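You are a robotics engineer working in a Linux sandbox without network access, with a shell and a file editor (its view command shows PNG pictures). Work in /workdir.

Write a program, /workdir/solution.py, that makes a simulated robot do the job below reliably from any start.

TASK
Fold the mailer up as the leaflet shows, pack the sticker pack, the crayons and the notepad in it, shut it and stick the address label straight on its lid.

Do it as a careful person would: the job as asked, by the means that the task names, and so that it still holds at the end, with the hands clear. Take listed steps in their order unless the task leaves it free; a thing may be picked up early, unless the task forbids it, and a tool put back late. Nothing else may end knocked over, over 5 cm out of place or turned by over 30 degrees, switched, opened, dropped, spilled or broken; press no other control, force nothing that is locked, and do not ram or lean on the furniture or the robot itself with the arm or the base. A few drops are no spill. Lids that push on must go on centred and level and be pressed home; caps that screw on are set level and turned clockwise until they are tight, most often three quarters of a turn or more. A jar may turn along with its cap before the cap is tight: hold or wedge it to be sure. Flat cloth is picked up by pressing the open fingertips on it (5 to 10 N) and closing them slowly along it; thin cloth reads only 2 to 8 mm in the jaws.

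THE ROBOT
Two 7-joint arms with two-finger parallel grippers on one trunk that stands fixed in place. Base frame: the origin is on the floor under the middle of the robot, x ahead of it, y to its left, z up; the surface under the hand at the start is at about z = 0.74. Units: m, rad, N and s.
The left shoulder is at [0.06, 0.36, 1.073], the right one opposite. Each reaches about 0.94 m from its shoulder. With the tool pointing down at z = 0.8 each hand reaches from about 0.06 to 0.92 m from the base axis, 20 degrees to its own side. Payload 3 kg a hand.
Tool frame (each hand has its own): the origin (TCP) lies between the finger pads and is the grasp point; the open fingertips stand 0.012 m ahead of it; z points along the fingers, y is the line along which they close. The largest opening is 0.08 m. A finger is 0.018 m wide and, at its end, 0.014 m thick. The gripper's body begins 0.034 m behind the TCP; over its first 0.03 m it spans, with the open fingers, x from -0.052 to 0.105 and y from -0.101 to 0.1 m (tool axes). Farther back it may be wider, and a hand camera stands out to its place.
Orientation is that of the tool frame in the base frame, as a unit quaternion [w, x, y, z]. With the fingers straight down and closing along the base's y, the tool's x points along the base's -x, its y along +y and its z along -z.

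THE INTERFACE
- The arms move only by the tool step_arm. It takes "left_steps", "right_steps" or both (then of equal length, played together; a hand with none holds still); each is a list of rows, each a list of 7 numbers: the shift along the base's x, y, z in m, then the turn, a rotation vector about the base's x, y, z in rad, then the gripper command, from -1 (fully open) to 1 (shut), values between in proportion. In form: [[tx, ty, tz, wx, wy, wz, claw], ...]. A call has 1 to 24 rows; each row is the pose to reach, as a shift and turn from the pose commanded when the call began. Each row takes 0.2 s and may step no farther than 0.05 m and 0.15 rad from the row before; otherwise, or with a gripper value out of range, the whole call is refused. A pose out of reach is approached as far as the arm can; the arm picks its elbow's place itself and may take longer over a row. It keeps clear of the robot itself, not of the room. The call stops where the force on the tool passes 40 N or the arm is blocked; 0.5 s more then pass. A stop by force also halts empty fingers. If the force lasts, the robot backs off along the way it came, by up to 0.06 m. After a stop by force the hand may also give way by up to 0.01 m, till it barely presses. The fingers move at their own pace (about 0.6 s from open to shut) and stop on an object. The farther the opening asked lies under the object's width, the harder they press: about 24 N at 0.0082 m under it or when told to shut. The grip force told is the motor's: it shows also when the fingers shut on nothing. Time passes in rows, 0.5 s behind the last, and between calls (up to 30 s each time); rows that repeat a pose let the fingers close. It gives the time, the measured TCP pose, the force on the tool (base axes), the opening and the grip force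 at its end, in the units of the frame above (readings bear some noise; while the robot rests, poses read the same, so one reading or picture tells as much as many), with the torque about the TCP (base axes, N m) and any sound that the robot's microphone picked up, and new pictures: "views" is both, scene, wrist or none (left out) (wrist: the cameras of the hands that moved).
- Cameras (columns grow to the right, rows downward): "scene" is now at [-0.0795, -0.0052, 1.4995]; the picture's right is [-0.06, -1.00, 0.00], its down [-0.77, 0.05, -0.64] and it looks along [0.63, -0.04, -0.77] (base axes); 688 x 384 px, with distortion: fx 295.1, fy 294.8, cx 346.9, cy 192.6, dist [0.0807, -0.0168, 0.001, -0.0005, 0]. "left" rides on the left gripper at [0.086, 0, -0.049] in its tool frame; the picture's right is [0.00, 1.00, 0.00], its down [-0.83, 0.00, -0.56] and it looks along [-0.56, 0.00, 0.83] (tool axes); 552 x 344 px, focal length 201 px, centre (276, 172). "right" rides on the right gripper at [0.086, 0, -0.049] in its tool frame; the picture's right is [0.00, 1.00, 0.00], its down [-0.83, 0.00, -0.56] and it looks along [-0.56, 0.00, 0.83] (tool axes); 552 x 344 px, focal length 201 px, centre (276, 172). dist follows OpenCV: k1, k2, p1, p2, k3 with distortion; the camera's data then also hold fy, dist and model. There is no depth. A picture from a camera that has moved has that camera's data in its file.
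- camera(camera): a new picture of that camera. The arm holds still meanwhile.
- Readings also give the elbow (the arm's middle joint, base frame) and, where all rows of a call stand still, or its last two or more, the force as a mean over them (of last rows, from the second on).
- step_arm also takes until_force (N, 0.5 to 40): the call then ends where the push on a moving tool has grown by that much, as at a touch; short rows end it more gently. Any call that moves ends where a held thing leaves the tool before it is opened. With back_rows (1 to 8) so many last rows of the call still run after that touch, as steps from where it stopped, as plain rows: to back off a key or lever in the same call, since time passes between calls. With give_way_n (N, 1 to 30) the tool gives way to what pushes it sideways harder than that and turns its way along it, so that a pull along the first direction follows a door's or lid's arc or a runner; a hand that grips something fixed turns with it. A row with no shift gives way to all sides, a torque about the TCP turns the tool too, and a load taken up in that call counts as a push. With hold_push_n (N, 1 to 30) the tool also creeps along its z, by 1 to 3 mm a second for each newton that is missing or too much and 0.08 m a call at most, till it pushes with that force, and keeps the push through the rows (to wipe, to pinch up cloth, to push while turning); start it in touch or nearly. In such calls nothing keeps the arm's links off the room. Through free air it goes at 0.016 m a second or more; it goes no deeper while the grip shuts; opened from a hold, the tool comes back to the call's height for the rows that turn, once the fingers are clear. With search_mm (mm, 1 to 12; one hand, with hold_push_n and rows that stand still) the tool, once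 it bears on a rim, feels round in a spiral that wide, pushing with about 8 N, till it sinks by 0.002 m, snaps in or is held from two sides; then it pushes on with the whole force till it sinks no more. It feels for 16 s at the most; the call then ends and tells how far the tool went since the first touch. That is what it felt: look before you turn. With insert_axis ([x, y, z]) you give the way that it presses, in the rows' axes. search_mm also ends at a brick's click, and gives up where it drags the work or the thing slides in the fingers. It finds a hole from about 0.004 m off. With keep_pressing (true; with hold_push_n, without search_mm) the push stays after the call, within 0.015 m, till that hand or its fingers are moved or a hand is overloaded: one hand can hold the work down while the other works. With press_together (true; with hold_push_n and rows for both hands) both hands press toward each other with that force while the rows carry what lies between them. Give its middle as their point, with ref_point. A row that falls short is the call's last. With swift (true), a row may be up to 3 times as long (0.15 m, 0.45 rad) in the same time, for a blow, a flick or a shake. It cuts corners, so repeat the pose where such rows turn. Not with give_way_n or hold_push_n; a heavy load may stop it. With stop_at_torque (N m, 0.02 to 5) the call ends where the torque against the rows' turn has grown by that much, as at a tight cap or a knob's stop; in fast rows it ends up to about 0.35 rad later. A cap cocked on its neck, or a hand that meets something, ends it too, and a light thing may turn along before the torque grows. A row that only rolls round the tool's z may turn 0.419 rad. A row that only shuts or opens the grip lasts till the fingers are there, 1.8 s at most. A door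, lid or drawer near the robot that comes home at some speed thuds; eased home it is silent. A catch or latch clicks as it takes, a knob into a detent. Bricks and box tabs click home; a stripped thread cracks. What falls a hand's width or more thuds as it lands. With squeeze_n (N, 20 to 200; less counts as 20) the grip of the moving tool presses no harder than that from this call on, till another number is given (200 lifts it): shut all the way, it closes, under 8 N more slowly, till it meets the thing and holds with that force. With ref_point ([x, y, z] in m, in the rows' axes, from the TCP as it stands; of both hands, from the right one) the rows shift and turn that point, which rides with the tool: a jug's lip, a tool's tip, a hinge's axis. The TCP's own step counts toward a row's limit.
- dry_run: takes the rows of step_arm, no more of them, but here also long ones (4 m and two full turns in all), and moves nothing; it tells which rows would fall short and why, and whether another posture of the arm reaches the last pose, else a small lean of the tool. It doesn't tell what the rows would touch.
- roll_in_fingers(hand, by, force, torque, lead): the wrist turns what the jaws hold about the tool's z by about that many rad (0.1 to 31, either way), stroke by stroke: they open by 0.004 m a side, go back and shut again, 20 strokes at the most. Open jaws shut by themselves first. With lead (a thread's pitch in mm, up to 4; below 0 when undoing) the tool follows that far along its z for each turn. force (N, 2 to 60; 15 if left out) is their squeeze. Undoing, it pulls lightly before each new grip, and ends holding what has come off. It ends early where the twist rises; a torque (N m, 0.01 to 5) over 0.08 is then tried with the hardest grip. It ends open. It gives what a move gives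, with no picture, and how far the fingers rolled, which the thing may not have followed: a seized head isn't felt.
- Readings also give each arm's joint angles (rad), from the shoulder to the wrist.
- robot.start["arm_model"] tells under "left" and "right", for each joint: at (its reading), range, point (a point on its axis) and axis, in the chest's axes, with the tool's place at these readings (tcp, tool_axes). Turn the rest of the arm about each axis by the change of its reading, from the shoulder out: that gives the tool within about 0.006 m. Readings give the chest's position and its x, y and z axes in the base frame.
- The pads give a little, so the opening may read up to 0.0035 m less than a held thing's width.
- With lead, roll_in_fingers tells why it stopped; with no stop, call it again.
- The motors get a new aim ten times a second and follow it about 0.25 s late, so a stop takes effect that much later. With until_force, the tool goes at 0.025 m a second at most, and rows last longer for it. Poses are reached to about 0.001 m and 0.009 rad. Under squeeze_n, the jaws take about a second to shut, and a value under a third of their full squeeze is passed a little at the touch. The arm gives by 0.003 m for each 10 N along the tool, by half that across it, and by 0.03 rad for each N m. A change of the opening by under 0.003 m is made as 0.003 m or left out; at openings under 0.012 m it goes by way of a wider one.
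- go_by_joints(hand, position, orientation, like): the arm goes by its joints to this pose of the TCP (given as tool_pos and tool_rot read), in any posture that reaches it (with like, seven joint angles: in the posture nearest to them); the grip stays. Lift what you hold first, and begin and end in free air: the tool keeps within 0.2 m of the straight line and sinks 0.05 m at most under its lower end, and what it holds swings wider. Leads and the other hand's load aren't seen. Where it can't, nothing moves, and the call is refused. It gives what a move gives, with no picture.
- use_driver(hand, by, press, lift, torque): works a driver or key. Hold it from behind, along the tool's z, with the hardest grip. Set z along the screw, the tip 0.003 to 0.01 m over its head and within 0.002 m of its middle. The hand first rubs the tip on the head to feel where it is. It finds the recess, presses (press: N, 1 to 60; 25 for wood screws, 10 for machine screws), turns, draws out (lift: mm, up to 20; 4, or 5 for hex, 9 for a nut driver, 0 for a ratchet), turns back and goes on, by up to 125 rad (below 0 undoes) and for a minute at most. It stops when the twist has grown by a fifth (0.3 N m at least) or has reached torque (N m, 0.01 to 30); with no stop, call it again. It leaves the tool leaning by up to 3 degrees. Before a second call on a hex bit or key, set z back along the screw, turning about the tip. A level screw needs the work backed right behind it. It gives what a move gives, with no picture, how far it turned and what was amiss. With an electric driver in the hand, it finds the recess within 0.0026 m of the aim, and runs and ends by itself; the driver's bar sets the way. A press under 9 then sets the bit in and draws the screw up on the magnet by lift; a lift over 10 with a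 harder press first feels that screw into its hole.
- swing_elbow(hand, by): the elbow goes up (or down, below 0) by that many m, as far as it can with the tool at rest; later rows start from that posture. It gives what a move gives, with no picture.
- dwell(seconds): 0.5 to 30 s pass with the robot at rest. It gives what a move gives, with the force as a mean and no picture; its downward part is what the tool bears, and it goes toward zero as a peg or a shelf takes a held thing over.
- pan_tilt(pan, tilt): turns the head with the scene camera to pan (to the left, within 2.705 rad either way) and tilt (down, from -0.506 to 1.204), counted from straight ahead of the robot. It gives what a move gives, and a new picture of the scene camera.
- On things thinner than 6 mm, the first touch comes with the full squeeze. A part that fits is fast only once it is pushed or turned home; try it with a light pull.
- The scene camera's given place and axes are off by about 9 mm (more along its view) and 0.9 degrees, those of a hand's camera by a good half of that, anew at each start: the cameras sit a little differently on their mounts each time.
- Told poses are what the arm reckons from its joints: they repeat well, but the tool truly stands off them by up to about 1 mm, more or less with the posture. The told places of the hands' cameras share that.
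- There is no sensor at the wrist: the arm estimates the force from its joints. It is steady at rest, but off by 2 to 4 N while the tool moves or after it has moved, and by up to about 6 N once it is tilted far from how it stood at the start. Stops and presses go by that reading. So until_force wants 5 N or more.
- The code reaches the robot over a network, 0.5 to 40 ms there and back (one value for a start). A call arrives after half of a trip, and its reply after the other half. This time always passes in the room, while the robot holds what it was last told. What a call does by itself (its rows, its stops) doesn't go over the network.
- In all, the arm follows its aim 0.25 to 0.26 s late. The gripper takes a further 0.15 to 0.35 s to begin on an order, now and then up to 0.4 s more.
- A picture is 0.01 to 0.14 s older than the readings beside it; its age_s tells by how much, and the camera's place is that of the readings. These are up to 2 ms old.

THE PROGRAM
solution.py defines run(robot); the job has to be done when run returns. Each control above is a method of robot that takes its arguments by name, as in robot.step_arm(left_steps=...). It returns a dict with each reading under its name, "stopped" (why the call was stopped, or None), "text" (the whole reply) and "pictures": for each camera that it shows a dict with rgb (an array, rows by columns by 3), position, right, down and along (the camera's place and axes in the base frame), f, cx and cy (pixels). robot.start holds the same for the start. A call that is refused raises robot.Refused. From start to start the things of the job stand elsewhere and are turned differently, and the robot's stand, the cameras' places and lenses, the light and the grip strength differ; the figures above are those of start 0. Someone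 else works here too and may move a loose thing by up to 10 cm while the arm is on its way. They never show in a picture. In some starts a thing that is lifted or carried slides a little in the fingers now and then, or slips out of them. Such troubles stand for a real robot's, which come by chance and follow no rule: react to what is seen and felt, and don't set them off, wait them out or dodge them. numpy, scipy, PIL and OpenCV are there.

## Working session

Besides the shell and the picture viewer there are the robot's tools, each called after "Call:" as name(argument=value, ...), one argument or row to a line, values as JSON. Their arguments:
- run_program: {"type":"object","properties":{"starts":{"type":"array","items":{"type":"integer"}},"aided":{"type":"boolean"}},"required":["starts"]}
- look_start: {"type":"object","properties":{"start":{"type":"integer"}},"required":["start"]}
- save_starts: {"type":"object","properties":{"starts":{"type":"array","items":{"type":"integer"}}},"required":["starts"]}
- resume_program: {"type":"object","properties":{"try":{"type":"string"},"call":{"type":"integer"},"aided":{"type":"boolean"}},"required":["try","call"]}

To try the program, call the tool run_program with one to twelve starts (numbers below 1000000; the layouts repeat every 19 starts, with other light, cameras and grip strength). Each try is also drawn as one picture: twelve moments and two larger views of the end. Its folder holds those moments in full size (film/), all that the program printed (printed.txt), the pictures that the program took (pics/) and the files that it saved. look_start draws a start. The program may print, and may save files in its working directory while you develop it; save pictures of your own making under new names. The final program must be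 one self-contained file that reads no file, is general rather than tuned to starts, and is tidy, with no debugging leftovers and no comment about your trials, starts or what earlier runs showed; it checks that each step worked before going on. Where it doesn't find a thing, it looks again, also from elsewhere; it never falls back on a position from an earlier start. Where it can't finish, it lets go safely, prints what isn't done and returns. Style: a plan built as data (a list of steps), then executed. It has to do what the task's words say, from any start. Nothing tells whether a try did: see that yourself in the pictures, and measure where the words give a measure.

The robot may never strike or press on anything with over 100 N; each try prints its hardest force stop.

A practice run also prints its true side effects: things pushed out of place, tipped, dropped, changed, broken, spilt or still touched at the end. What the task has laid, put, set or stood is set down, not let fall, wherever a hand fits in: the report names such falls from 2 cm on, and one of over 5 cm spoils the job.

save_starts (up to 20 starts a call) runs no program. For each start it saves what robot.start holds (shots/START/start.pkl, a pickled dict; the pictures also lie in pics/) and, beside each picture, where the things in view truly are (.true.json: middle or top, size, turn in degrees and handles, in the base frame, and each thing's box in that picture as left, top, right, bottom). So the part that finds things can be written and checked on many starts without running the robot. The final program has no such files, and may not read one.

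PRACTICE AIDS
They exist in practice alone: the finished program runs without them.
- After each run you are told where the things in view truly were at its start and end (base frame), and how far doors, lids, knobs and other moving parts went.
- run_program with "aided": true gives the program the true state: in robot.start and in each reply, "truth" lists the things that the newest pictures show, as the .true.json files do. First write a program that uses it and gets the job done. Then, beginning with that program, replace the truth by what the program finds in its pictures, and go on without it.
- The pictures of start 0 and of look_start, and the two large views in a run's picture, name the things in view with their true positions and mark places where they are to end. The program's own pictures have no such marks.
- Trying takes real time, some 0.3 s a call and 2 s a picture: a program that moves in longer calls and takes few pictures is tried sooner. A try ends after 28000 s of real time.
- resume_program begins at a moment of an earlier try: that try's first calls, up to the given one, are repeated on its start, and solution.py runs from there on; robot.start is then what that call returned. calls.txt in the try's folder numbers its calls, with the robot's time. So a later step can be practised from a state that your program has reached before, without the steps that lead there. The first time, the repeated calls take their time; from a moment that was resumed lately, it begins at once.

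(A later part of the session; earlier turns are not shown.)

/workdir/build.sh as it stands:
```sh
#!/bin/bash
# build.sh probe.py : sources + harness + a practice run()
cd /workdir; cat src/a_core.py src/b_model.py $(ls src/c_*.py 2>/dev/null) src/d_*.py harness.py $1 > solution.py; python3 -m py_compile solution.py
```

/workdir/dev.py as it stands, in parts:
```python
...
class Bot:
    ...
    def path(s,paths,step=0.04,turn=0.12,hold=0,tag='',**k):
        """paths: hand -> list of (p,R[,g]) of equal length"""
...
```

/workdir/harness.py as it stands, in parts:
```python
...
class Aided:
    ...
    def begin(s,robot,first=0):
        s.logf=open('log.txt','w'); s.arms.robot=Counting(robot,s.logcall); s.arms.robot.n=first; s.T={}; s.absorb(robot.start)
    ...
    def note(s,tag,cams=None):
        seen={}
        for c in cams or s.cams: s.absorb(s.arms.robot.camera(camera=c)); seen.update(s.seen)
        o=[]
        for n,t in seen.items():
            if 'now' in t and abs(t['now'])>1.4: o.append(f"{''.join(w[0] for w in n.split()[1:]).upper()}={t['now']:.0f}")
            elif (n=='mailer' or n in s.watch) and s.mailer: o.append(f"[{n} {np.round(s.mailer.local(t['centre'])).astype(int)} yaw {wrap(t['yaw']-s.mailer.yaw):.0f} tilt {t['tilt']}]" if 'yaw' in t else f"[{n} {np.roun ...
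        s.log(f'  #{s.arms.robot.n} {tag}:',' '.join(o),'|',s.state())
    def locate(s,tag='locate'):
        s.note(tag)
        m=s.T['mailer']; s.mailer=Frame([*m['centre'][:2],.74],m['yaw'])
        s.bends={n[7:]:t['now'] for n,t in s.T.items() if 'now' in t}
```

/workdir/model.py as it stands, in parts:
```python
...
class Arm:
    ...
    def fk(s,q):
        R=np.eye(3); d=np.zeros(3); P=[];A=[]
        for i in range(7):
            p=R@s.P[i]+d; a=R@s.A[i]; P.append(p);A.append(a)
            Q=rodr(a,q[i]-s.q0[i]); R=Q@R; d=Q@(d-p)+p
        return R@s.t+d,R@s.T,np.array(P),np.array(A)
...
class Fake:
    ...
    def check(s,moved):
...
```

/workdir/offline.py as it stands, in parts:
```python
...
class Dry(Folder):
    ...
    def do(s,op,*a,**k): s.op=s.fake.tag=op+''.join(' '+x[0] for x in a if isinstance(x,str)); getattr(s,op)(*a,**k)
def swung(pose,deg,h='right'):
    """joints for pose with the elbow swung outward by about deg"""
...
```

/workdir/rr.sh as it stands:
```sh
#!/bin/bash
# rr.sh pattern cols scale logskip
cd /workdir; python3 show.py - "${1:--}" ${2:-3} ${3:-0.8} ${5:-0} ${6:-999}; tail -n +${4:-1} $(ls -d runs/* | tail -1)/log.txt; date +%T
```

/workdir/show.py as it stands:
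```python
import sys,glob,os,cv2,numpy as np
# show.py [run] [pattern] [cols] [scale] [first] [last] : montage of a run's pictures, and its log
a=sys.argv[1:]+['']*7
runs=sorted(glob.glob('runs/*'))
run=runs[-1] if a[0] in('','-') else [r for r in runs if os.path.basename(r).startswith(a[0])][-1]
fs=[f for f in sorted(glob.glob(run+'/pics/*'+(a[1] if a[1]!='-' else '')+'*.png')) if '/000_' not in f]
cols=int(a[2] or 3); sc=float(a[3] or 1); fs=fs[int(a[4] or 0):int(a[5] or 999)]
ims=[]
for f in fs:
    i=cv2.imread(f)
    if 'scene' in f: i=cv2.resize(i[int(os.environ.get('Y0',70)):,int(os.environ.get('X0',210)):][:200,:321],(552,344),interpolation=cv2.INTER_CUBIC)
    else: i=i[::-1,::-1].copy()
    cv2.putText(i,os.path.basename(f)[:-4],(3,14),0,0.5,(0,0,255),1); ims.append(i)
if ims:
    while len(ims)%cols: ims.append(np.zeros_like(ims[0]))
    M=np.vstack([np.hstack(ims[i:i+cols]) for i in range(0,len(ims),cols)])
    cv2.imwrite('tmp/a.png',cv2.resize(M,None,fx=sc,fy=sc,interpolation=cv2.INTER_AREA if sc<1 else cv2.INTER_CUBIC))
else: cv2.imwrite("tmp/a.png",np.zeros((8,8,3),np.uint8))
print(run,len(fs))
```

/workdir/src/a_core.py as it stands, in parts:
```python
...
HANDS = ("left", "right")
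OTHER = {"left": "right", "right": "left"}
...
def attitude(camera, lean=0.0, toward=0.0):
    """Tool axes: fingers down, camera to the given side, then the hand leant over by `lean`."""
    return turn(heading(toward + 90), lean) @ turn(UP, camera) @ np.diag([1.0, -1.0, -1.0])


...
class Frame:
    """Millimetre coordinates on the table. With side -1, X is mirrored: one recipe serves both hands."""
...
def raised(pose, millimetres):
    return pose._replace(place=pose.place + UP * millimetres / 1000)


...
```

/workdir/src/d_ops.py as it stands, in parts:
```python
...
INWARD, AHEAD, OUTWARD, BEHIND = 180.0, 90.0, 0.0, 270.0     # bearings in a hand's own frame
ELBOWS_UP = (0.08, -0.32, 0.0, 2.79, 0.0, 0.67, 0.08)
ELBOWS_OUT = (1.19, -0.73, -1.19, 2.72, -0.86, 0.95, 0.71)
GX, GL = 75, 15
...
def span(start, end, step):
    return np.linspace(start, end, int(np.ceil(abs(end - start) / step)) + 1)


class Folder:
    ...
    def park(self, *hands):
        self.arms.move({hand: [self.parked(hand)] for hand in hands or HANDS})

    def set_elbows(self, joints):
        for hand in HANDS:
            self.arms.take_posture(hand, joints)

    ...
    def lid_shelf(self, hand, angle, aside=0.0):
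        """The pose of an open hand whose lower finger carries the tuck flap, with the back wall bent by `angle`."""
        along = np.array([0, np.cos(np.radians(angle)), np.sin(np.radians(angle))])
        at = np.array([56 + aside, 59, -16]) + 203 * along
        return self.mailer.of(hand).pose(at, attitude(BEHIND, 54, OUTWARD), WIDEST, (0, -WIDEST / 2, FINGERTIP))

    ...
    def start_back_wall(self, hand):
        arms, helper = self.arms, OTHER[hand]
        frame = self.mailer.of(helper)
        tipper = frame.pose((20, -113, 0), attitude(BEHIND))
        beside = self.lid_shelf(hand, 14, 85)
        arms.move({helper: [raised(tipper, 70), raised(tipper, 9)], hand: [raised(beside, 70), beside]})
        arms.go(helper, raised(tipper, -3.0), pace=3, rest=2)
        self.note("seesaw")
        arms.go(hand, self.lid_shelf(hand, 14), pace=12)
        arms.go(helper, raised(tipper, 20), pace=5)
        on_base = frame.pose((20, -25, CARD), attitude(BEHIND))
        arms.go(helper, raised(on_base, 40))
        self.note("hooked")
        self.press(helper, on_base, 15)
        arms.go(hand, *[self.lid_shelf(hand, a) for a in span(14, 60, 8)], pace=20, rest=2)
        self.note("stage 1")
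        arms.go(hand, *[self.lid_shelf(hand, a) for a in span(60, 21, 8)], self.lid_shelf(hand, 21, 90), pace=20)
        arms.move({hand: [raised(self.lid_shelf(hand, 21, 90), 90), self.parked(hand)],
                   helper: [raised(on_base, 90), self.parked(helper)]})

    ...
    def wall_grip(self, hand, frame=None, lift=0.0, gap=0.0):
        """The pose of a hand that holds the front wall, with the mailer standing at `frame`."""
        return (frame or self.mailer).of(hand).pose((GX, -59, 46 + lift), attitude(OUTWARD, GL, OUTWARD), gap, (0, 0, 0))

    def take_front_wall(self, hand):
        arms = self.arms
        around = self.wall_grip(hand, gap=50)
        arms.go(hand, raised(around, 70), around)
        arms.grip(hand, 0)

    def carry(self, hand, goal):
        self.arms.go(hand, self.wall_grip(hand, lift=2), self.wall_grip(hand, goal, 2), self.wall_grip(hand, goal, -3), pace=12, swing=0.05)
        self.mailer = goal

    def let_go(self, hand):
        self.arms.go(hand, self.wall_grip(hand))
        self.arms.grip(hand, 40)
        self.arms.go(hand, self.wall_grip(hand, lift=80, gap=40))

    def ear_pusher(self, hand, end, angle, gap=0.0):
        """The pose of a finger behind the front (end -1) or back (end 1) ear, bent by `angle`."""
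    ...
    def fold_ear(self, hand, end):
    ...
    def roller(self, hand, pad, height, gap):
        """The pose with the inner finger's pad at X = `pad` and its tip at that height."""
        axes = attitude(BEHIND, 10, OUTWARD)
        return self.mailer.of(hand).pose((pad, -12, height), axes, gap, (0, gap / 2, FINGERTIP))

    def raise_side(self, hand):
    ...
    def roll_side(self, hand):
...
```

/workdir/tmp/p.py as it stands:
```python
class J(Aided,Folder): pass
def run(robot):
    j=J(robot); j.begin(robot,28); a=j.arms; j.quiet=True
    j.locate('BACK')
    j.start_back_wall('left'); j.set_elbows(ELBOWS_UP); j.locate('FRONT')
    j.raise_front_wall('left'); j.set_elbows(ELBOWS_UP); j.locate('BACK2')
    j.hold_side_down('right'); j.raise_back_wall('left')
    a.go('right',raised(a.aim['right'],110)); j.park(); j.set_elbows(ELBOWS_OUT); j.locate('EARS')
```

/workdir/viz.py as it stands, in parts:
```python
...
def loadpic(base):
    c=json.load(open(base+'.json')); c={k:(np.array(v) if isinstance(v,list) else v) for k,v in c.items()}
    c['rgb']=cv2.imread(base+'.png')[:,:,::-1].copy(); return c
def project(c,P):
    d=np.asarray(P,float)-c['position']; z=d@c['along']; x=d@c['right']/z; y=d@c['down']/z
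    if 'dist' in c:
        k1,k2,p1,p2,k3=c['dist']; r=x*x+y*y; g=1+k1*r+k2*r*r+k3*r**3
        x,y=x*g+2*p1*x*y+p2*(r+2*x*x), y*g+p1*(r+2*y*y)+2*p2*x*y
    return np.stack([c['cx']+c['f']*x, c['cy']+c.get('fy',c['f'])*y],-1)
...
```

```bash
cd /workdir && ./build.sh tmp/p.py
```

```text
(no output)
```

Call:
resume_program(
  try="027_start0",
  call=28,
  aided=true,
)

```text
start 0: the program ran to its end; ended at 185 s after 70 calls; force stops 0; side effects: none; picture: runs/030_start0/film.png
truly, at the start (base frame, m): mailer middle [0.471, -0.109, 0.741], turned -103.0 degrees; sticker pack middle [0.639, 0.254, 0.752], turned -17.0 degrees; mailer inside top [0.475, -0.11, 0.743], turned -103.0 degrees; crayons middle [0.662, 0.329, 0.753], turned -15.0 degrees; notepad middle [0.616, 0.176, 0.752], turned -18.0 degrees; address label middle [0.531, -0.439, 0.815], turned -89.0 degrees; order tray middle [0.64, 0.255, 0.745], turned -17.0 degrees; mailer left inner wall middle [0.516, 0.078, 0.741], turned to 0.0 degrees (shut 90.0, open 0.0); mailer right wall top middle [0.434, -0.264, 0.741], turned to 0.0 degrees (shut 90.0, open 0.0); mailer right outer wall middle [0.441, -0.233, 0.741], turned to -0.0 degrees (shut 90.0, open 0.0); mailer right back ear middle [0.527, -0.247, 0.741], turned to 0.0 degrees (shut 90.0, open 0.0); mailer right inner wall middle [0.426, -0.295, 0.741], turned to 0.0 degrees (shut 90.0, open 0.0); mailer left wall top middle [0.508, 0.047, 0.741], turned to 0.0 degrees (shut 90.0, open 0.0); mailer right front ear middle [0.358, -0.206, 0.741], turned to -0.0 degrees (shut 90.0, open 0.0); mailer right lid wing middle [0.616, -0.255, 0.741], turned to 0.0 degrees (shut 90.0, open 0.0); label feeder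 middle [0.572, -0.438, 0.777], turned -89.0 degrees
truly, at the end (base frame, m): mailer middle [0.379, -0.079, 0.742], turned -94.0 degrees; sticker pack middle [0.64, 0.252, 0.752], turned -17.0 degrees; mailer inside top [0.383, -0.079, 0.743], turned -94.0 degrees; crayons middle [0.662, 0.328, 0.753], turned -15.0 degrees; notepad middle [0.613, 0.167, 0.752], turned -19.0 degrees; address label middle [0.531, -0.439, 0.815], turned -89.0 degrees; mailer right lid wing middle [0.451, -0.192, 0.856], turned to 1.0 degrees (shut 90.0, open 0.0); mailer right back ear middle [0.436, -0.204, 0.769], turned to -1.1 degrees (shut 90.0, open 0.0); mailer right inner wall middle [0.367, -0.27, 0.742], turned to 0.3 degrees (shut 90.0, open 0.0); mailer right wall top middle [0.369, -0.238, 0.742], turned to -0.3 degrees (shut 90.0, open 0.0); mailer right outer wall middle [0.371, -0.206, 0.742], turned to 0.0 degrees (shut 90.0, open 0.0); label feeder middle [0.572, -0.438, 0.777], turned -89.0 degrees; mailer tuck flap middle [0.471, -0.085, 0.937], turned to 0.0 degrees (shut 90.0, open 0.0); mailer right front ear middle [0.307, -0.196, 0.769], turned to -1.0 degrees (shut 90.0, open 0.0); mailer lid middle [0.458, -0.084, 0.855], turned to 1.2 degrees (shut 90.0, open 0.0); mailer left inner wall middle [0.391, 0.113, 0.742], turned to -0.0 degrees (shut 90.0, open 0.0)
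truly, parts that move: mailer left inner wall turns from 90 (shut) to 0 (open) degrees: 0 at the start, 0 to 0 on the way, -0 at the end; mailer right wall top turns from 90 (shut) to 0 (open) degrees: 0 at the start, -0.4 to 0.5 on the way, -0.3 at the end; mailer right outer wall turns from 90 (shut) to 0 (open) degrees: -0 at the start, -0 to 2.3 on the way, 0 at the end; mailer right back ear turns from 90 (shut) to 0 (open) degrees: 0 at the start, -3.6 to 0.9 on the way, -1.1 at the end; mailer right inner wall turns from 90 (shut) to 0 (open) degrees: 0 at the start, -0.1 to 0.4 on the way, 0.3 at the end; mailer left wall top turns from 90 (shut) to 0 (open) degrees: 0 at the start, 0 to 0.4 on the way, 0.3 at the end; mailer right front ear turns from 90 (shut) to 0 (open) degrees: -0 at the start, -4.1 to 0.1 on the way, -1 at the end; mailer right lid wing turns from 90 (shut) to 0 (open) degrees: 0 at the start, 0 to 4.8 on the way, 1 at the end
```

```bash
cd /workdir && ./rr.sh scene 5 0.5 | cut -c1-200
```

```text
runs/030_start0 11
  #31 BACK:  | l -330,430,190 F -1,-1,-0 o0 | r 330,430,190 F 1,1,-1 o0
  #36 seesaw: [mailer [ 0 -3 24] yaw 0 tilt 13] FW=-4 | l -117,256,66 F 0,-1,4 o80 | r 20,-113,-1 F 1,1,7 o0
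  #42 hooked: [mailer [ 1 -2 13] yaw -1 tilt 7] | l -32,256,66 F 1,-0,-3 o80 | r 20,-25,43 F 0,-2,-1 o0
  #48 stage 1: [mailer [ 1 -2  1] yaw -1 tilt 0] BW=53 L=12 | l -32,161,192 F 1,3,-2 o80 | r 19,-24,4 F 4,-2,16 o0
  #55 FRONT: [mailer [ 1 -2  2] yaw -1 tilt 0] BW=21 | l -410,52,190 F -0,-1,-0 o0 | r 250,52,190 F 1,-0,1 o0
  #63 deep: [mailer [-2  5  1] yaw -2 tilt 0] FW=136 BW=20 RFE=-3 LFE=-3 | l -35,-23,33 F 0,-7,3 o0 | r 24,12,9 F 0,2,18 o0
  #67 held: [mailer [-2  5  1] yaw -2 tilt 0] FW=137 LFE=-4 RFE=-4 | l -35,-22,33 F 0,-5,4 o0 | r 24,12,9 F 0,3,18 o0
  #75 BACK2: [mailer [-2  9 22] yaw -2 tilt 20] FW=81 | l -412,47,190 F 0,-1,1 o0 | r 248,58,190 F 0,-0,1 o0
  #85 deep: [mailer [ 0 -4  2] yaw 0 tilt 0] L=10 FW=81 BW=136 | l -0,-31,76 F 1,2,2 o0 | r 188,1,3 F 3,-0,14 o70
  #89 held: [mailer [ 0 -4  2] yaw 0 tilt 0] L=9 FW=81 RBE=-4 BW=137 | l -1,-31,75 F 0,1,2 o0 | r 188,1,3 F 3,-1,15 o70
  #98 EARS: [mailer [ 0 -6  2] yaw -1 tilt 0] | l -411,24,190 F -0,1,1 o0 | r 248,58,190 F 1,-1,1 o0
11:45:12
```

```bash
cd /workdir && python3 - <<'EOF'
s=open('src/d_ops.py').read()
s=s.replace("at = np.array([56 + aside, 59, -16]) + 203 * along","at = np.array([58 + aside, 59, -20]) + 205 * along")
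s=s.replace("attitude(BEHIND, 54, OUTWARD)","attitude(BEHIND, 48, OUTWARD)")
s=s.replace("self.lid_shelf(hand, 14, 85)","self.lid_shelf(hand, 17, 38)").replace("self.lid_shelf(hand, 14)","self.lid_shelf(hand, 17)").replace("span(14, 60, 8)","span(17, 60, 8)")
s=s.replace("self.lid_shelf(hand, 21, 90)","self.lid_shelf(hand, 21, 100)").replace("raised(tipper, -3.0)","raised(tipper, -4.0)")
open('src/d_ops.py','w').write(s)
EOF
cat > tmp/p.py <<'EOF'
class J(Aided,Folder): pass
def run(robot):
    j=J(robot); j.begin(robot,98); a=j.arms; j.quiet=True
    j.locate('EARS')
    j.take_front_wall('right'); j.note('pinched')
    j.carry('right',Frame([.42,-.08,.74],-90)); j.note('carried')
    j.fold_ear('left',-1); j.fold_ear('left',1); j.note('ears')
    j.raise_side('left'); j.roll_side('left')
    j.let_go('right'); j.park(); j.locate('END')
EOF
./build.sh tmp/p.py; grep -c . runs/030_start0/calls.txt; tail -2 runs/030_start0/calls.txt
```

```text
98
97 185.0 s camera
98 185.0 s camera
```

Call:
resume_program(
  try="030_start0",
  call=98,
  aided=true,
)

```text
start 0: the program crashed; ended at 220 s after 30 calls; force stops 0; side effects: mailer front is still touched; picture: runs/031_start0/film.png
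truly, at the start (base frame, m): mailer middle [0.471, -0.109, 0.741], turned -103.0 degrees; sticker pack middle [0.639, 0.254, 0.752], turned -17.0 degrees; mailer inside top [0.475, -0.11, 0.743], turned -103.0 degrees; crayons middle [0.662, 0.329, 0.753], turned -15.0 degrees; notepad middle [0.616, 0.176, 0.752], turned -18.0 degrees; address label middle [0.531, -0.439, 0.815], turned -89.0 degrees; order tray middle [0.64, 0.255, 0.745], turned -17.0 degrees; mailer left inner wall middle [0.516, 0.078, 0.741], turned to 0.0 degrees (shut 90.0, open 0.0); mailer right wall top middle [0.434, -0.264, 0.741], turned to 0.0 degrees (shut 90.0, open 0.0); mailer right outer wall middle [0.441, -0.233, 0.741], turned to -0.0 degrees (shut 90.0, open 0.0); mailer right back ear middle [0.527, -0.247, 0.741], turned to 0.0 degrees (shut 90.0, open 0.0); mailer right inner wall middle [0.426, -0.295, 0.741], turned to 0.0 degrees (shut 90.0, open 0.0); mailer left wall top middle [0.508, 0.047, 0.741], turned to 0.0 degrees (shut 90.0, open 0.0); mailer right front ear middle [0.358, -0.206, 0.741], turned to -0.0 degrees (shut 90.0, open 0.0); mailer right lid wing middle [0.616, -0.255, 0.741], turned to 0.0 degrees (shut 90.0, open 0.0); label feeder middle [0.572, -0.438, 0.777], turned -89.0 degrees
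truly, at the end (base frame, m): mailer middle [0.42, -0.081, 0.742], turned -90.0 degrees; mailer inside top [0.424, -0.081, 0.743], turned -90.0 degrees; notepad middle [0.613, 0.167, 0.752], turned -19.0 degrees; address label middle [0.531, -0.439, 0.815], turned -89.0 degrees; mailer right front ear middle [0.361, -0.203, 0.769], turned to -0.9 degrees (shut 90.0, open 0.0); mailer front wall middle [0.361, -0.081, 0.77], turned to 90.0 degrees (shut 90.0, open 0.0); mailer right outer wall middle [0.42, -0.209, 0.742], turned to 0.6 degrees (shut 90.0, open 0.0); mailer left inner wall middle [0.42, 0.11, 0.742], turned to -0.0 degrees (shut 90.0, open 0.0); mailer left wall top middle [0.42, 0.078, 0.742], turned to 0.3 degrees (shut 90.0, open 0.0); mailer right wall top middle [0.42, -0.241, 0.742], turned to -0.3 degrees (shut 90.0, open 0.0); mailer left back ear middle [0.464, 0.025, 0.775], turned to 64.5 degrees (shut 90.0, open 0.0); mailer left outer wall middle [0.42, 0.046, 0.742], turned to 0.0 degrees (shut 90.0, open 0.0); mailer left lid wing middle [0.511, 0.027, 0.854], turned to -0.1 degrees (shut 90.0, open 0.0); mailer left front ear middle [0.386, 0.023, 0.769], turned to 69.7 degrees (shut 90.0, open 0.0); mailer right back ear middle [0.487, -0.203, 0.768], turned to -1.0 degrees (shut 90.0, open 0.0); mailer right inner wall middle [0.42, -0.273, 0.743], turned to 0.3 degrees (shut 90.0, open 0.0)
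truly, parts that move: mailer left inner wall turns from 90 (shut) to 0 (open) degrees: 0 at the start, 0 to 0 on the way, -0 at the end; mailer right wall top turns from 90 (shut) to 0 (open) degrees: 0 at the start, -0.4 to 0.5 on the way, -0.3 at the end; mailer right outer wall turns from 90 (shut) to 0 (open) degrees: -0 at the start, -0 to 2.3 on the way, 0.6 at the end; mailer right back ear turns from 90 (shut) to 0 (open) degrees: 0 at the start, -3.6 to 0.9 on the way, -1 at the end; mailer right inner wall turns from 90 (shut) to 0 (open) degrees: 0 at the start, -0.1 to 0.4 on the way, 0.3 at the end; mailer left wall top turns from 90 (shut) to 0 (open) degrees: 0 at the start, 0 to 0.4 on the way, 0.3 at the end; mailer right front ear turns from 90 (shut) to 0 (open) degrees: -0 at the start, -4.1 to 0.1 on the way, -0.9 at the end; mailer right lid wing turns from 90 (shut) to 0 (open) degrees: 0 at the start, 0 to 4.8 on the way, 1 at the end
Traceback (most recent call last):
  File "solution.py", line 501, in run
    j.raise_side('left'); j.roll_side('left')
    ~~~~~~~~~~~~^^^^^^^^
  File "solution.py", line 432, in raise_side
    arms.go(hand, raised(aside, 60), aside)
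    ~~~~~~~^^^^^^^^^^^^^^^^^^^^^^^^^^^^^^^^
  File "solution.py", line 168, in go
    return self.move({hand: list(poses)}, **options)
           ~~~~~~~~~^^^^^^^^^^^^^^^^^^^^^^^^^^^^^^^^
  File "solution.py", line 159, in move
    raise Trouble("a move was stopped: " + self.reply["stopped"])
<run_path>.Trouble: a move was stopped: stopped in row 4 (left hand): the arm was blocked (forearm on something outside); the commanded pose is now the measured one
```

```bash
cd /workdir && ./rr.sh scene 5 0.5 | cut -c1-220
```

```text
runs/031_start0 6
  #101 EARS:  | l -330,430,190 F -0,1,1 o0 | r 330,430,190 F 1,-1,1 o0
  #106 pinched: [mailer [ 1 -1  2] yaw 0 tilt 0] FW=90 BW=76 | l -411,23,190 F -2,1,1 o0 | r 72,-59,34 F -1,-1,-0 o3
  #110 carried: [mailer [2 0 2] yaw 0 tilt 0] FW=90 BW=76 | l -410,10,190 F -1,1,1 o0 | r 72,-58,34 F -1,-1,8 o3
  #115 ear: [mailer [2 0 2] yaw 0 tilt 0] LFE=133 FW=90 BW=75 | l -75,-17,37 F -1,0,1 o0 | r 73,-58,34 F 2,-2,9 o3
  #122 ear: [mailer [3 1 1] yaw 0 tilt 0] LBE=124 LFE=70 FW=90 BW=76 | l -81,21,37 F -1,-0,-1 o0 | r 73,-58,34 F 3,0,7 o3
  #127 ears: [mailer [2 0 1] yaw 0 tilt 0] LBE=64 FW=90 LFE=70 | l -144,48,80 F -1,0,-2 o0 | r 73,-58,34 F 3,0,7 o3
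128 t=220 l -204,10,87 F -1,0,-2 o0 | r 72,-58,34 F -0,1,2 o3 stopped in row 4 (left hand): the arm was blocked (forearm on somethin the left forearm leant on something, up to 64 N
11:52:26
```

View /workdir/tmp/a.png

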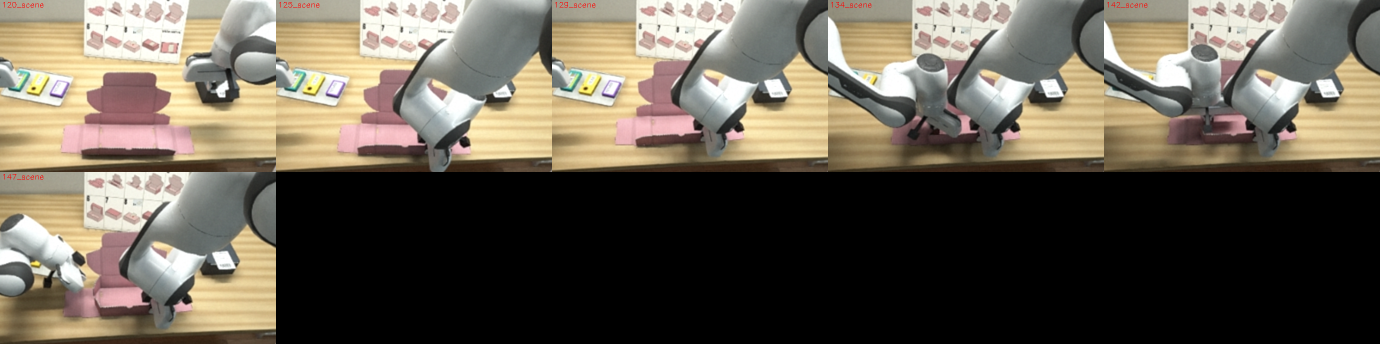

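```bash
cd /workdir && python3 -c "
import cv2,numpy as np
I=[cv2.putText(cv2.resize(cv2.imread(f'shots/{s}/pics/000_scene.png'),None,fx=.46,fy=.46,interpolation=cv2.INTER_AREA),str(s),(3,14),0,.5,(0,0,255),1) for s in range(19)]
I.append(np.zeros_like(I[0]))
cv2.imwrite('tmp/b.png',np.vstack([np.hstack(I[i:i+4]) for i in range(0,20,4)]))"
cat > tmp/o2.py <<'EOF'
exec(open('/workdir/offline.py').read())
j=Dry(0); j.do('park'); j.set_elbows(ELBOWS_UP); j.set_elbows(ELBOWS_OUT); j.mailer=Frame([.42,-.08,.74],-90)
f=j.fake.step_arm
def g(**k):
    r=f(**k); print(j.fake.tag,*[f"{h[0]} {np.round(j.fake.arm[h].q,2)} e{np.round(r[h+'_elbow'],2)}" for h in HANDS if h+'_steps' in k]); return r
j.fake.step_arm=g
j.do('take_front_wall','right'); j.do('fold_ear','left',-1); j.do('fold_ear','left',1); j.do('raise_side','left')
EOF
python3 tmp/o2.py | head -14
```

```text
take_front_wall r r [ 2.13 -0.86 -2.05  2.7  -1.6   0.48 -0.06] e[ 0.26 -0.55  1.25]
take_front_wall r r [ 2.13 -0.86 -2.05  2.7  -1.6   0.48 -0.06] e[ 0.26 -0.55  1.25]
fold_ear l l [ 2.78 -0.57 -2.16  2.58 -1.17  0.51  0.96] e[0.28 0.37 1.31]
fold_ear l l [ 2.73 -1.01 -1.99  2.26 -1.33  0.92  0.94] e[0.35 0.41 1.21]
fold_ear l>ear l [ 2.53 -0.99 -1.95  2.4  -1.4   0.91  0.92] e[0.33 0.46 1.22]
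fold_ear l>ear l [ 2.38 -0.92 -1.79  2.49 -1.28  0.94  0.86] e[0.31 0.48 1.25]
fold_ear l l [ 2.21 -1.44 -2.01  2.24 -1.48  0.57 -0.43] e[0.31 0.57 1.08]
fold_ear l l [ 2.66 -1.19 -1.92  2.17 -1.42  1.08  1.58] e[0.36 0.43 1.17]
fold_ear l>ear l [ 2.21 -1.44 -2.05  2.34 -1.65  0.54  0.06] e[0.31 0.57 1.08]
fold_ear l>ear l [ 2.13 -1.37 -1.93  2.4  -1.51  0.59 -0.06] e[0.29 0.59 1.11]
raise_side l l [ 1.82 -1.27 -2.07  2.63 -1.63  0.57 -0.43] e[0.21 0.65 1.13]
raise_side l r [ 1.86 -0.79 -1.7   2.8  -1.27  0.55 -0.26] e[ 0.2  -0.56  1.29]
raise_side l>lifted l [ 1.93 -1.31 -2.06  2.59 -1.69  0.59 -0.31] e[0.24 0.63 1.12]
raise_side l>lifted l [ 1.95 -1.32 -2.05  2.58 -1.69  0.59 -0.28] e[0.25 0.63 1.12] r [ 2.16 -0.84 -2.08  2.69 -1.6   0.45 -0.05] e[ 0.27 -0.54  1.25]
```

View /workdir/tmp/b.png

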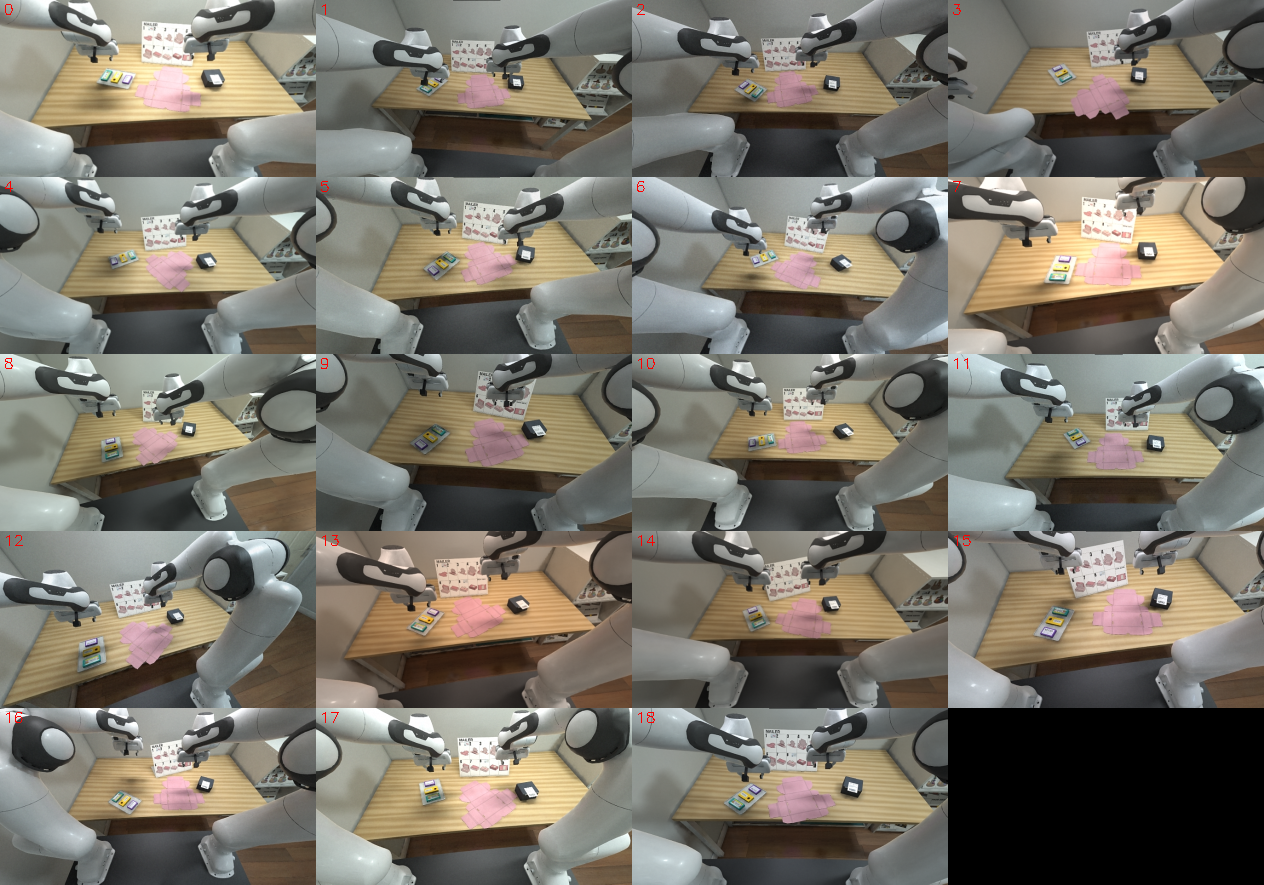

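```bash
cd /workdir && cat > tmp/wall.py <<'EOF'
import sys; sys.path.insert(0,'/workdir')
from viz import *
out=[]
for s in range(19):
    c=loadpic(f'shots/{s}/pics/000_scene'); ys=np.arange(.3,1.0,.004); res=[]
    for x in np.arange(.42,.8,.02):
        uv=project(c,np.c_[np.full(len(ys),x),ys,np.full(len(ys),.74)]).astype(np.float32)
        p=cv2.remap(c['rgb'],uv[None,:,0],uv[None,:,1],cv2.INTER_LINEAR)[0].astype(float)+1
        w=(p[:,0]-p[:,2])/p.sum(1)>.11
        if w.any(): res.append(ys[w][-1])
    out.append(f'{s}:{np.percentile(res,85):.2f}')
print(*out)
EOF
python3 tmp/wall.py
cat > tmp/o2.py <<'EOF'
exec(open('/workdir/offline.py').read())
from multiprocessing import Pool
import itertools
def clear(j,P,sw):
    for h in HANDS:
        q,e=swung(P[h],sw[h],h); j.fake.arm[h].q=q; j.fake.p[h],j.fake.R[h]=j.fake.arm[h].fk(q)[:2]; j.fake.w[h]=P[h].gap
        if np.linalg.norm(j.fake.p[h]-P[h].place)>.002: return -99,0
    j.fake.worst={}; j.fake.check([]); return j.fake.worst[('','arms')][0],j.fake.arm['left'].fk(j.fake.arm['left'].q)[2][3][1]
def one(a):
    global GX,GL
    w,GL,sl,sr=a; GX=78; j=Dry(0); o=[]; E=0
    for x,y in((.41,-.09),(.41,.02),(.50,-.03)):
        j.mailer=Frame([x,y,.74],-90); r=[clear(j,{w:p,OTHER[w]:j.wall_grip(OTHER[w])},{'left':sl,'right':sr}) for p in (j.roller(w,60,22,42),j.ear_pusher(w,1,135))]
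        o+=[int(v[0]) for v in r]; E=max(E,*[v[1] for v in r])
    return a,o,round(E,2)
with Pool(2) as p:
    R=p.map(one,list(itertools.product(HANDS,(0,12),(0,15,30),(0,25,50))))
for r in R: print(*r)
EOF
time python3 tmp/o2.py
```

```text
0:0.72 1:0.82 2:0.78 3:0.77 4:0.71 5:0.64 6:0.72 7:0.69 8:0.65 9:0.73 10:0.69 11:0.68 12:0.66 13:0.86 14:0.75 15:0.64 16:0.68 17:0.66 18:0.71
('left', 0, 0, 0) [16, 24, 5, 24, 16, 24] 0.26
('left', 0, 0, 25) [16, 24, 5, 24, 16, 24] 0.26
('left', 0, 0, 50) [16, 24, 5, 24, 16, 24] 0.26
('left', 0, 15, 0) [16, 24, 16, 24, 16, 24] 0.35
('left', 0, 15, 25) [16, 24, 16, 24, 16, 24] 0.35
('left', 0, 15, 50) [16, 24, 16, 24, 16, 24] 0.35
('left', 0, 30, 0) [16, 24, 16, 24, 16, 24] 0.42
('left', 0, 30, 25) [16, 24, 16, 24, 16, 24] 0.42
('left', 0, 30, 50) [16, 24, 16, 24, 16, 24] 0.42
('left', 12, 0, 0) [-9, 5, -17, 4, -11, 1] 0.26
('left', 12, 0, 25) [18, 36, 27, 36, 27, 36] 0.26
('left', 12, 0, 50) [18, 36, 27, 36, 27, 36] 0.26
('left', 12, 15, 0) [27, 36, 27, 36, 27, 36] 0.35
('left', 12, 15, 25) [27, 36, 27, 36, 27, 36] 0.35
('left', 12, 15, 50) [27, 36, 27, 36, 27, 36] 0.35
('left', 12, 30, 0) [27, 36, 27, 36, 27, 36] 0.42
('left', 12, 30, 25) [27, 36, 27, 36, 27, 36] 0.42
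('left', 12, 30, 50) [27, 36, 27, 36, 27, 36] 0.42
('right', 0, 0, 0) [-9, 24, 17, 24, 17, 24] 0.26
('right', 0, 0, 25) [17, 24, 17, 24, 17, 24] 0.26
('right', 0, 0, 50) [17, 24, 17, 24, 17, 24] 0.26
('right', 0, 15, 0) [-9, 24, 17, 24, 17, 24] 0.34
('right', 0, 15, 25) [17, 24, 17, 24, 17, 24] 0.34
('right', 0, 15, 50) [17, 24, 17, 24, 17, 24] 0.34
('right', 0, 30, 0) [-9, 24, 17, 24, 17, 24] 0.41
('right', 0, 30, 25) [17, 24, 17, 24, 17, 24] 0.41
('right', 0, 30, 50) [17, 24, 17, 24, 17, 24] 0.41
('right', 12, 0, 0) [27, 28, -37, -1, 2, 15] 0.23
('right', 12, 0, 25) [27, 36, 27, 36, 27, 36] 0.23
('right', 12, 0, 50) [27, 36, 27, 36, 27, 36] 0.23
('right', 12, 15, 0) [27, 36, 27, 36, 27, 36] 0.31
('right', 12, 15, 25) [27, 36, 27, 36, 27, 36] 0.31
('right', 12, 15, 50) [27, 36, 27, 36, 27, 36] 0.31
('right', 12, 30, 0) [27, 36, 27, 36, 27, 36] 0.39
('right', 12, 30, 25) [27, 36, 27, 36, 27, 36] 0.39
('right', 12, 30, 50) [27, 36, 27, 36, 27, 36] 0.39
real	0m21.690s
user	0m37.492s
sys	0m0.170s
```

```bash
cd /workdir && ls && wc -l src/*.py harness.py offline.py model.py viz.py && cat src/a_core.py
```

```text
__pycache__
build.sh
dev.py
edge_probe.py
harness.py
model.py
offline.py
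pics
rr.sh
runs
shots
show.py
solution.py
src
start0
tmp
tools_montage.py
viz.py
  185 src/a_core.py
   55 src/b_model.py
  214 src/d_ops.py
   39 harness.py
   41 offline.py
  125 model.py
   26 viz.py
  685 total
"""Fold a mailer from its flat blank, pack it, shut it and label it."""
from collections import namedtuple

import cv2
import numpy as np
from scipy.spatial.transform import Rotation

HANDS = ("left", "right")
OTHER = {"left": "right", "right": "left"}
SIDE = {"left": -1, "right": 1}
UP = np.array([0.0, 0.0, 1.0])
FINGERTIP = 12.0            # mm ahead of the TCP
WIDEST = 80.0               # mm between the open pads
GIVE = 0.3                  # mm that an arm yields for each newton
TWIST_FROM = {"left": -250.0, "right": -110.0}   # where each wrist's full turn begins, degrees

Pose = namedtuple("Pose", "place axes gap")


class Trouble(Exception):
    """A step did not come out as it should."""


# ---------------------------------------------------------------- geometry

def turn(axis, degrees):
    axis = np.asarray(axis, float)
    return Rotation.from_rotvec(axis / np.linalg.norm(axis) * np.radians(degrees)).as_matrix()


def heading(degrees):
    return np.array([np.cos(np.radians(degrees)), np.sin(np.radians(degrees)), 0.0])


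def wrap(degrees, period=360.0):
    return (degrees + period / 2) % period - period / 2


def angle_between(axes_a, axes_b):
    return np.linalg.norm(Rotation.from_matrix(axes_b @ axes_a.T).as_rotvec())


def attitude(camera, lean=0.0, toward=0.0):
    """Tool axes: fingers down, camera to the given side, then the hand leant over by `lean`."""
    return turn(heading(toward + 90), lean) @ turn(UP, camera) @ np.diag([1.0, -1.0, -1.0])


def tilt_and_twist(hand, axes):
    """Splits tool axes into a lean and a twist that lies in this wrist's range."""
    normal = np.cross(-UP, axes[:, 2])
    size = np.linalg.norm(normal)
    tilt = normal / size * np.arctan2(size, -axes[2, 2]) if size > 1e-9 else np.zeros(3)
    camera = Rotation.from_rotvec(-tilt).apply(axes[:, 0])
    twist = np.degrees(np.arctan2(camera[1], camera[0])) - 180
    return tilt, (twist - TWIST_FROM[hand]) % 360 + TWIST_FROM[hand]


def between(hand, start, end, share):
    """The pose that share of the way from start to end, never through the wrist's dead angle."""
    (tilt_a, twist_a), (tilt_b, twist_b) = (tilt_and_twist(hand, p.axes) for p in (start, end))
    tilt = Rotation.from_rotvec(tilt_a + (tilt_b - tilt_a) * share).as_matrix()
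    return Pose(start.place + (end.place - start.place) * share,
                tilt @ attitude(180 + twist_a + (twist_b - twist_a) * share),
                start.gap + (end.gap - start.gap) * share)


class Frame:
    """Millimetre coordinates on the table. With side -1, X is mirrored: one recipe serves both hands."""

    def __init__(self, origin, yaw, side=1):
        self.origin, self.yaw, self.side = np.array(origin, float), float(yaw), side
        self.axes = turn(UP, yaw) @ np.diag([side, 1.0, 1.0])

    def of(self, hand):
        """The same frame with X running out to that hand's side."""
        return Frame(self.origin, self.yaw, SIDE[hand])

    def world(self, point):
        return self.origin + np.asarray(point, float) @ self.axes.T / 1000

    def local(self, point):
        return (np.asarray(point, float) - self.origin) @ self.axes * 1000

    def pose(self, at, axes, gap=0.0, point=(0.0, 0.0, FINGERTIP)):
        """The pose that brings `point` of the tool (mm, tool axes) to `at`."""
        place = self.world(np.asarray(at, float) - axes @ np.asarray(point, float))
        return Pose(place, self.axes @ axes @ np.diag([1.0, self.side, 1.0]), float(gap))


def raised(pose, millimetres):
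    return pose._replace(place=pose.place + UP * millimetres / 1000)


def opened(pose, gap):
    return pose._replace(gap=float(gap))


def leading_corner(axes, direction, gap=0.0):
    """The point of the fingertips (tool axes) that lies farthest in a direction."""
    along = np.asarray(direction, float) @ axes
    soft = np.clip(along[:2] / 0.25, -1, 1)
    return np.array([9.0 * soft[0], (14.0 + gap / 2) * soft[1], FINGERTIP])


# ---------------------------------------------------------------- arms

class Arms:
    """Moves the hands through lists of poses and keeps the latest readings."""

    def __init__(self, robot):
        self.robot, self.reply = robot, robot.start
        self.aim = {hand: self.measured(hand) for hand in HANDS}

    def measured(self, hand):
        axes = Rotation.from_quat(np.roll(self.reply[hand + "_tool_rot"], -1)).as_matrix()
        return Pose(np.array(self.reply[hand + "_tool_pos"]), axes, min(self.opening(hand), WIDEST))

    def opening(self, hand):
        return max(0.0, 1000 * self.reply[hand + "_opening"])

    def force(self, hand):
        return np.array(self.reply[hand + "_wrist_force"])

    def tip(self, hand):
        pose = self.measured(hand)
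        return pose.place + pose.axes[:, 2] * FINGERTIP / 1000

    def take_measured(self, hand):
        self.aim[hand] = opened(self.measured(hand), self.aim[hand].gap)

    def _rows(self, routes, pace, swing):
        rows = {hand: [self.aim[hand]] for hand in routes}
        for leg in range(max(map(len, routes.values()))):
            ends = {hand: (rows[hand][-1], route[min(leg, len(route) - 1)]) for hand, route in routes.items()}
            count = 1
            for hand, (start, end) in ends.items():
                samples = [between(hand, start, end, share).axes for share in np.linspace(0, 1, 9)]
                angle = 8 * max(angle_between(a, b) for a, b in zip(samples, samples[1:]))
                length = 1000 * np.linalg.norm(end.place - start.place)
                count = max(count, int(np.ceil(max(length / pace, angle / swing) - 1e-6)))
            for hand, (start, end) in ends.items():
                rows[hand] += [between(hand, start, end, (k + 1) / count) for k in range(count)]
        return {hand: poses[1:] for hand, poses in rows.items()}

    def move(self, routes, pace=40.0, swing=0.13, rest=0, may_stop=False, **options):
        """Plays each hand's list of poses, at most `pace` mm a row. Tells whether it ran to the end."""
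        rows = self._rows(routes, pace, swing)
        rows = {hand: poses + poses[-1:] * rest for hand, poses in rows.items()}
        for first in range(0, len(next(iter(rows.values()))), 24):
            part = {hand: poses[first:first + 24] for hand, poses in rows.items()}
            steps = {hand + "_steps": [self._step(hand, pose) for pose in poses] for hand, poses in part.items()}
            self.reply = self.robot.step_arm(**steps, **options)
            self.aim.update({hand: poses[-1] for hand, poses in part.items()})
            if self.reply["stopped"]:
                for hand in HANDS:
                    self.take_measured(hand)
                if may_stop:
                    return False
                raise Trouble("a move was stopped: " + self.reply["stopped"])
        return True

    def _step(self, hand, pose):
        aim = self.aim[hand]
        rotation = Rotation.from_matrix(pose.axes @ aim.axes.T).as_rotvec()
        return [float(v) for v in (*(pose.place - aim.place), *rotation, np.clip(1 - 2 * pose.gap / WIDEST, -1, 1))]

    def go(self, hand, *poses, **options):
        return self.move({hand: list(poses)}, **options)

    def grip(self, hand, gap, **options):
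        """Opens or shuts the fingers where they stand and gives the opening that they reach."""
        self.go(hand, opened(self.aim[hand], gap), rest=2, **options)
        return self.opening(hand)

    def take_posture(self, hand, joints):
        """Brings the arm into the posture nearest to `joints`; the hand ends where it is."""
        aim = self.aim[hand]
        orientation = np.roll(Rotation.from_matrix(aim.axes).as_quat(), 1)
        self.reply = self.robot.go_by_joints(hand=hand, position=aim.place.tolist(),
                                             orientation=orientation.tolist(), like=list(joints))

    def wait(self, seconds):
        while seconds > 0:
            self.reply = self.robot.dwell(seconds=float(np.clip(seconds, 0.5, 30)))
            seconds -= 30
```

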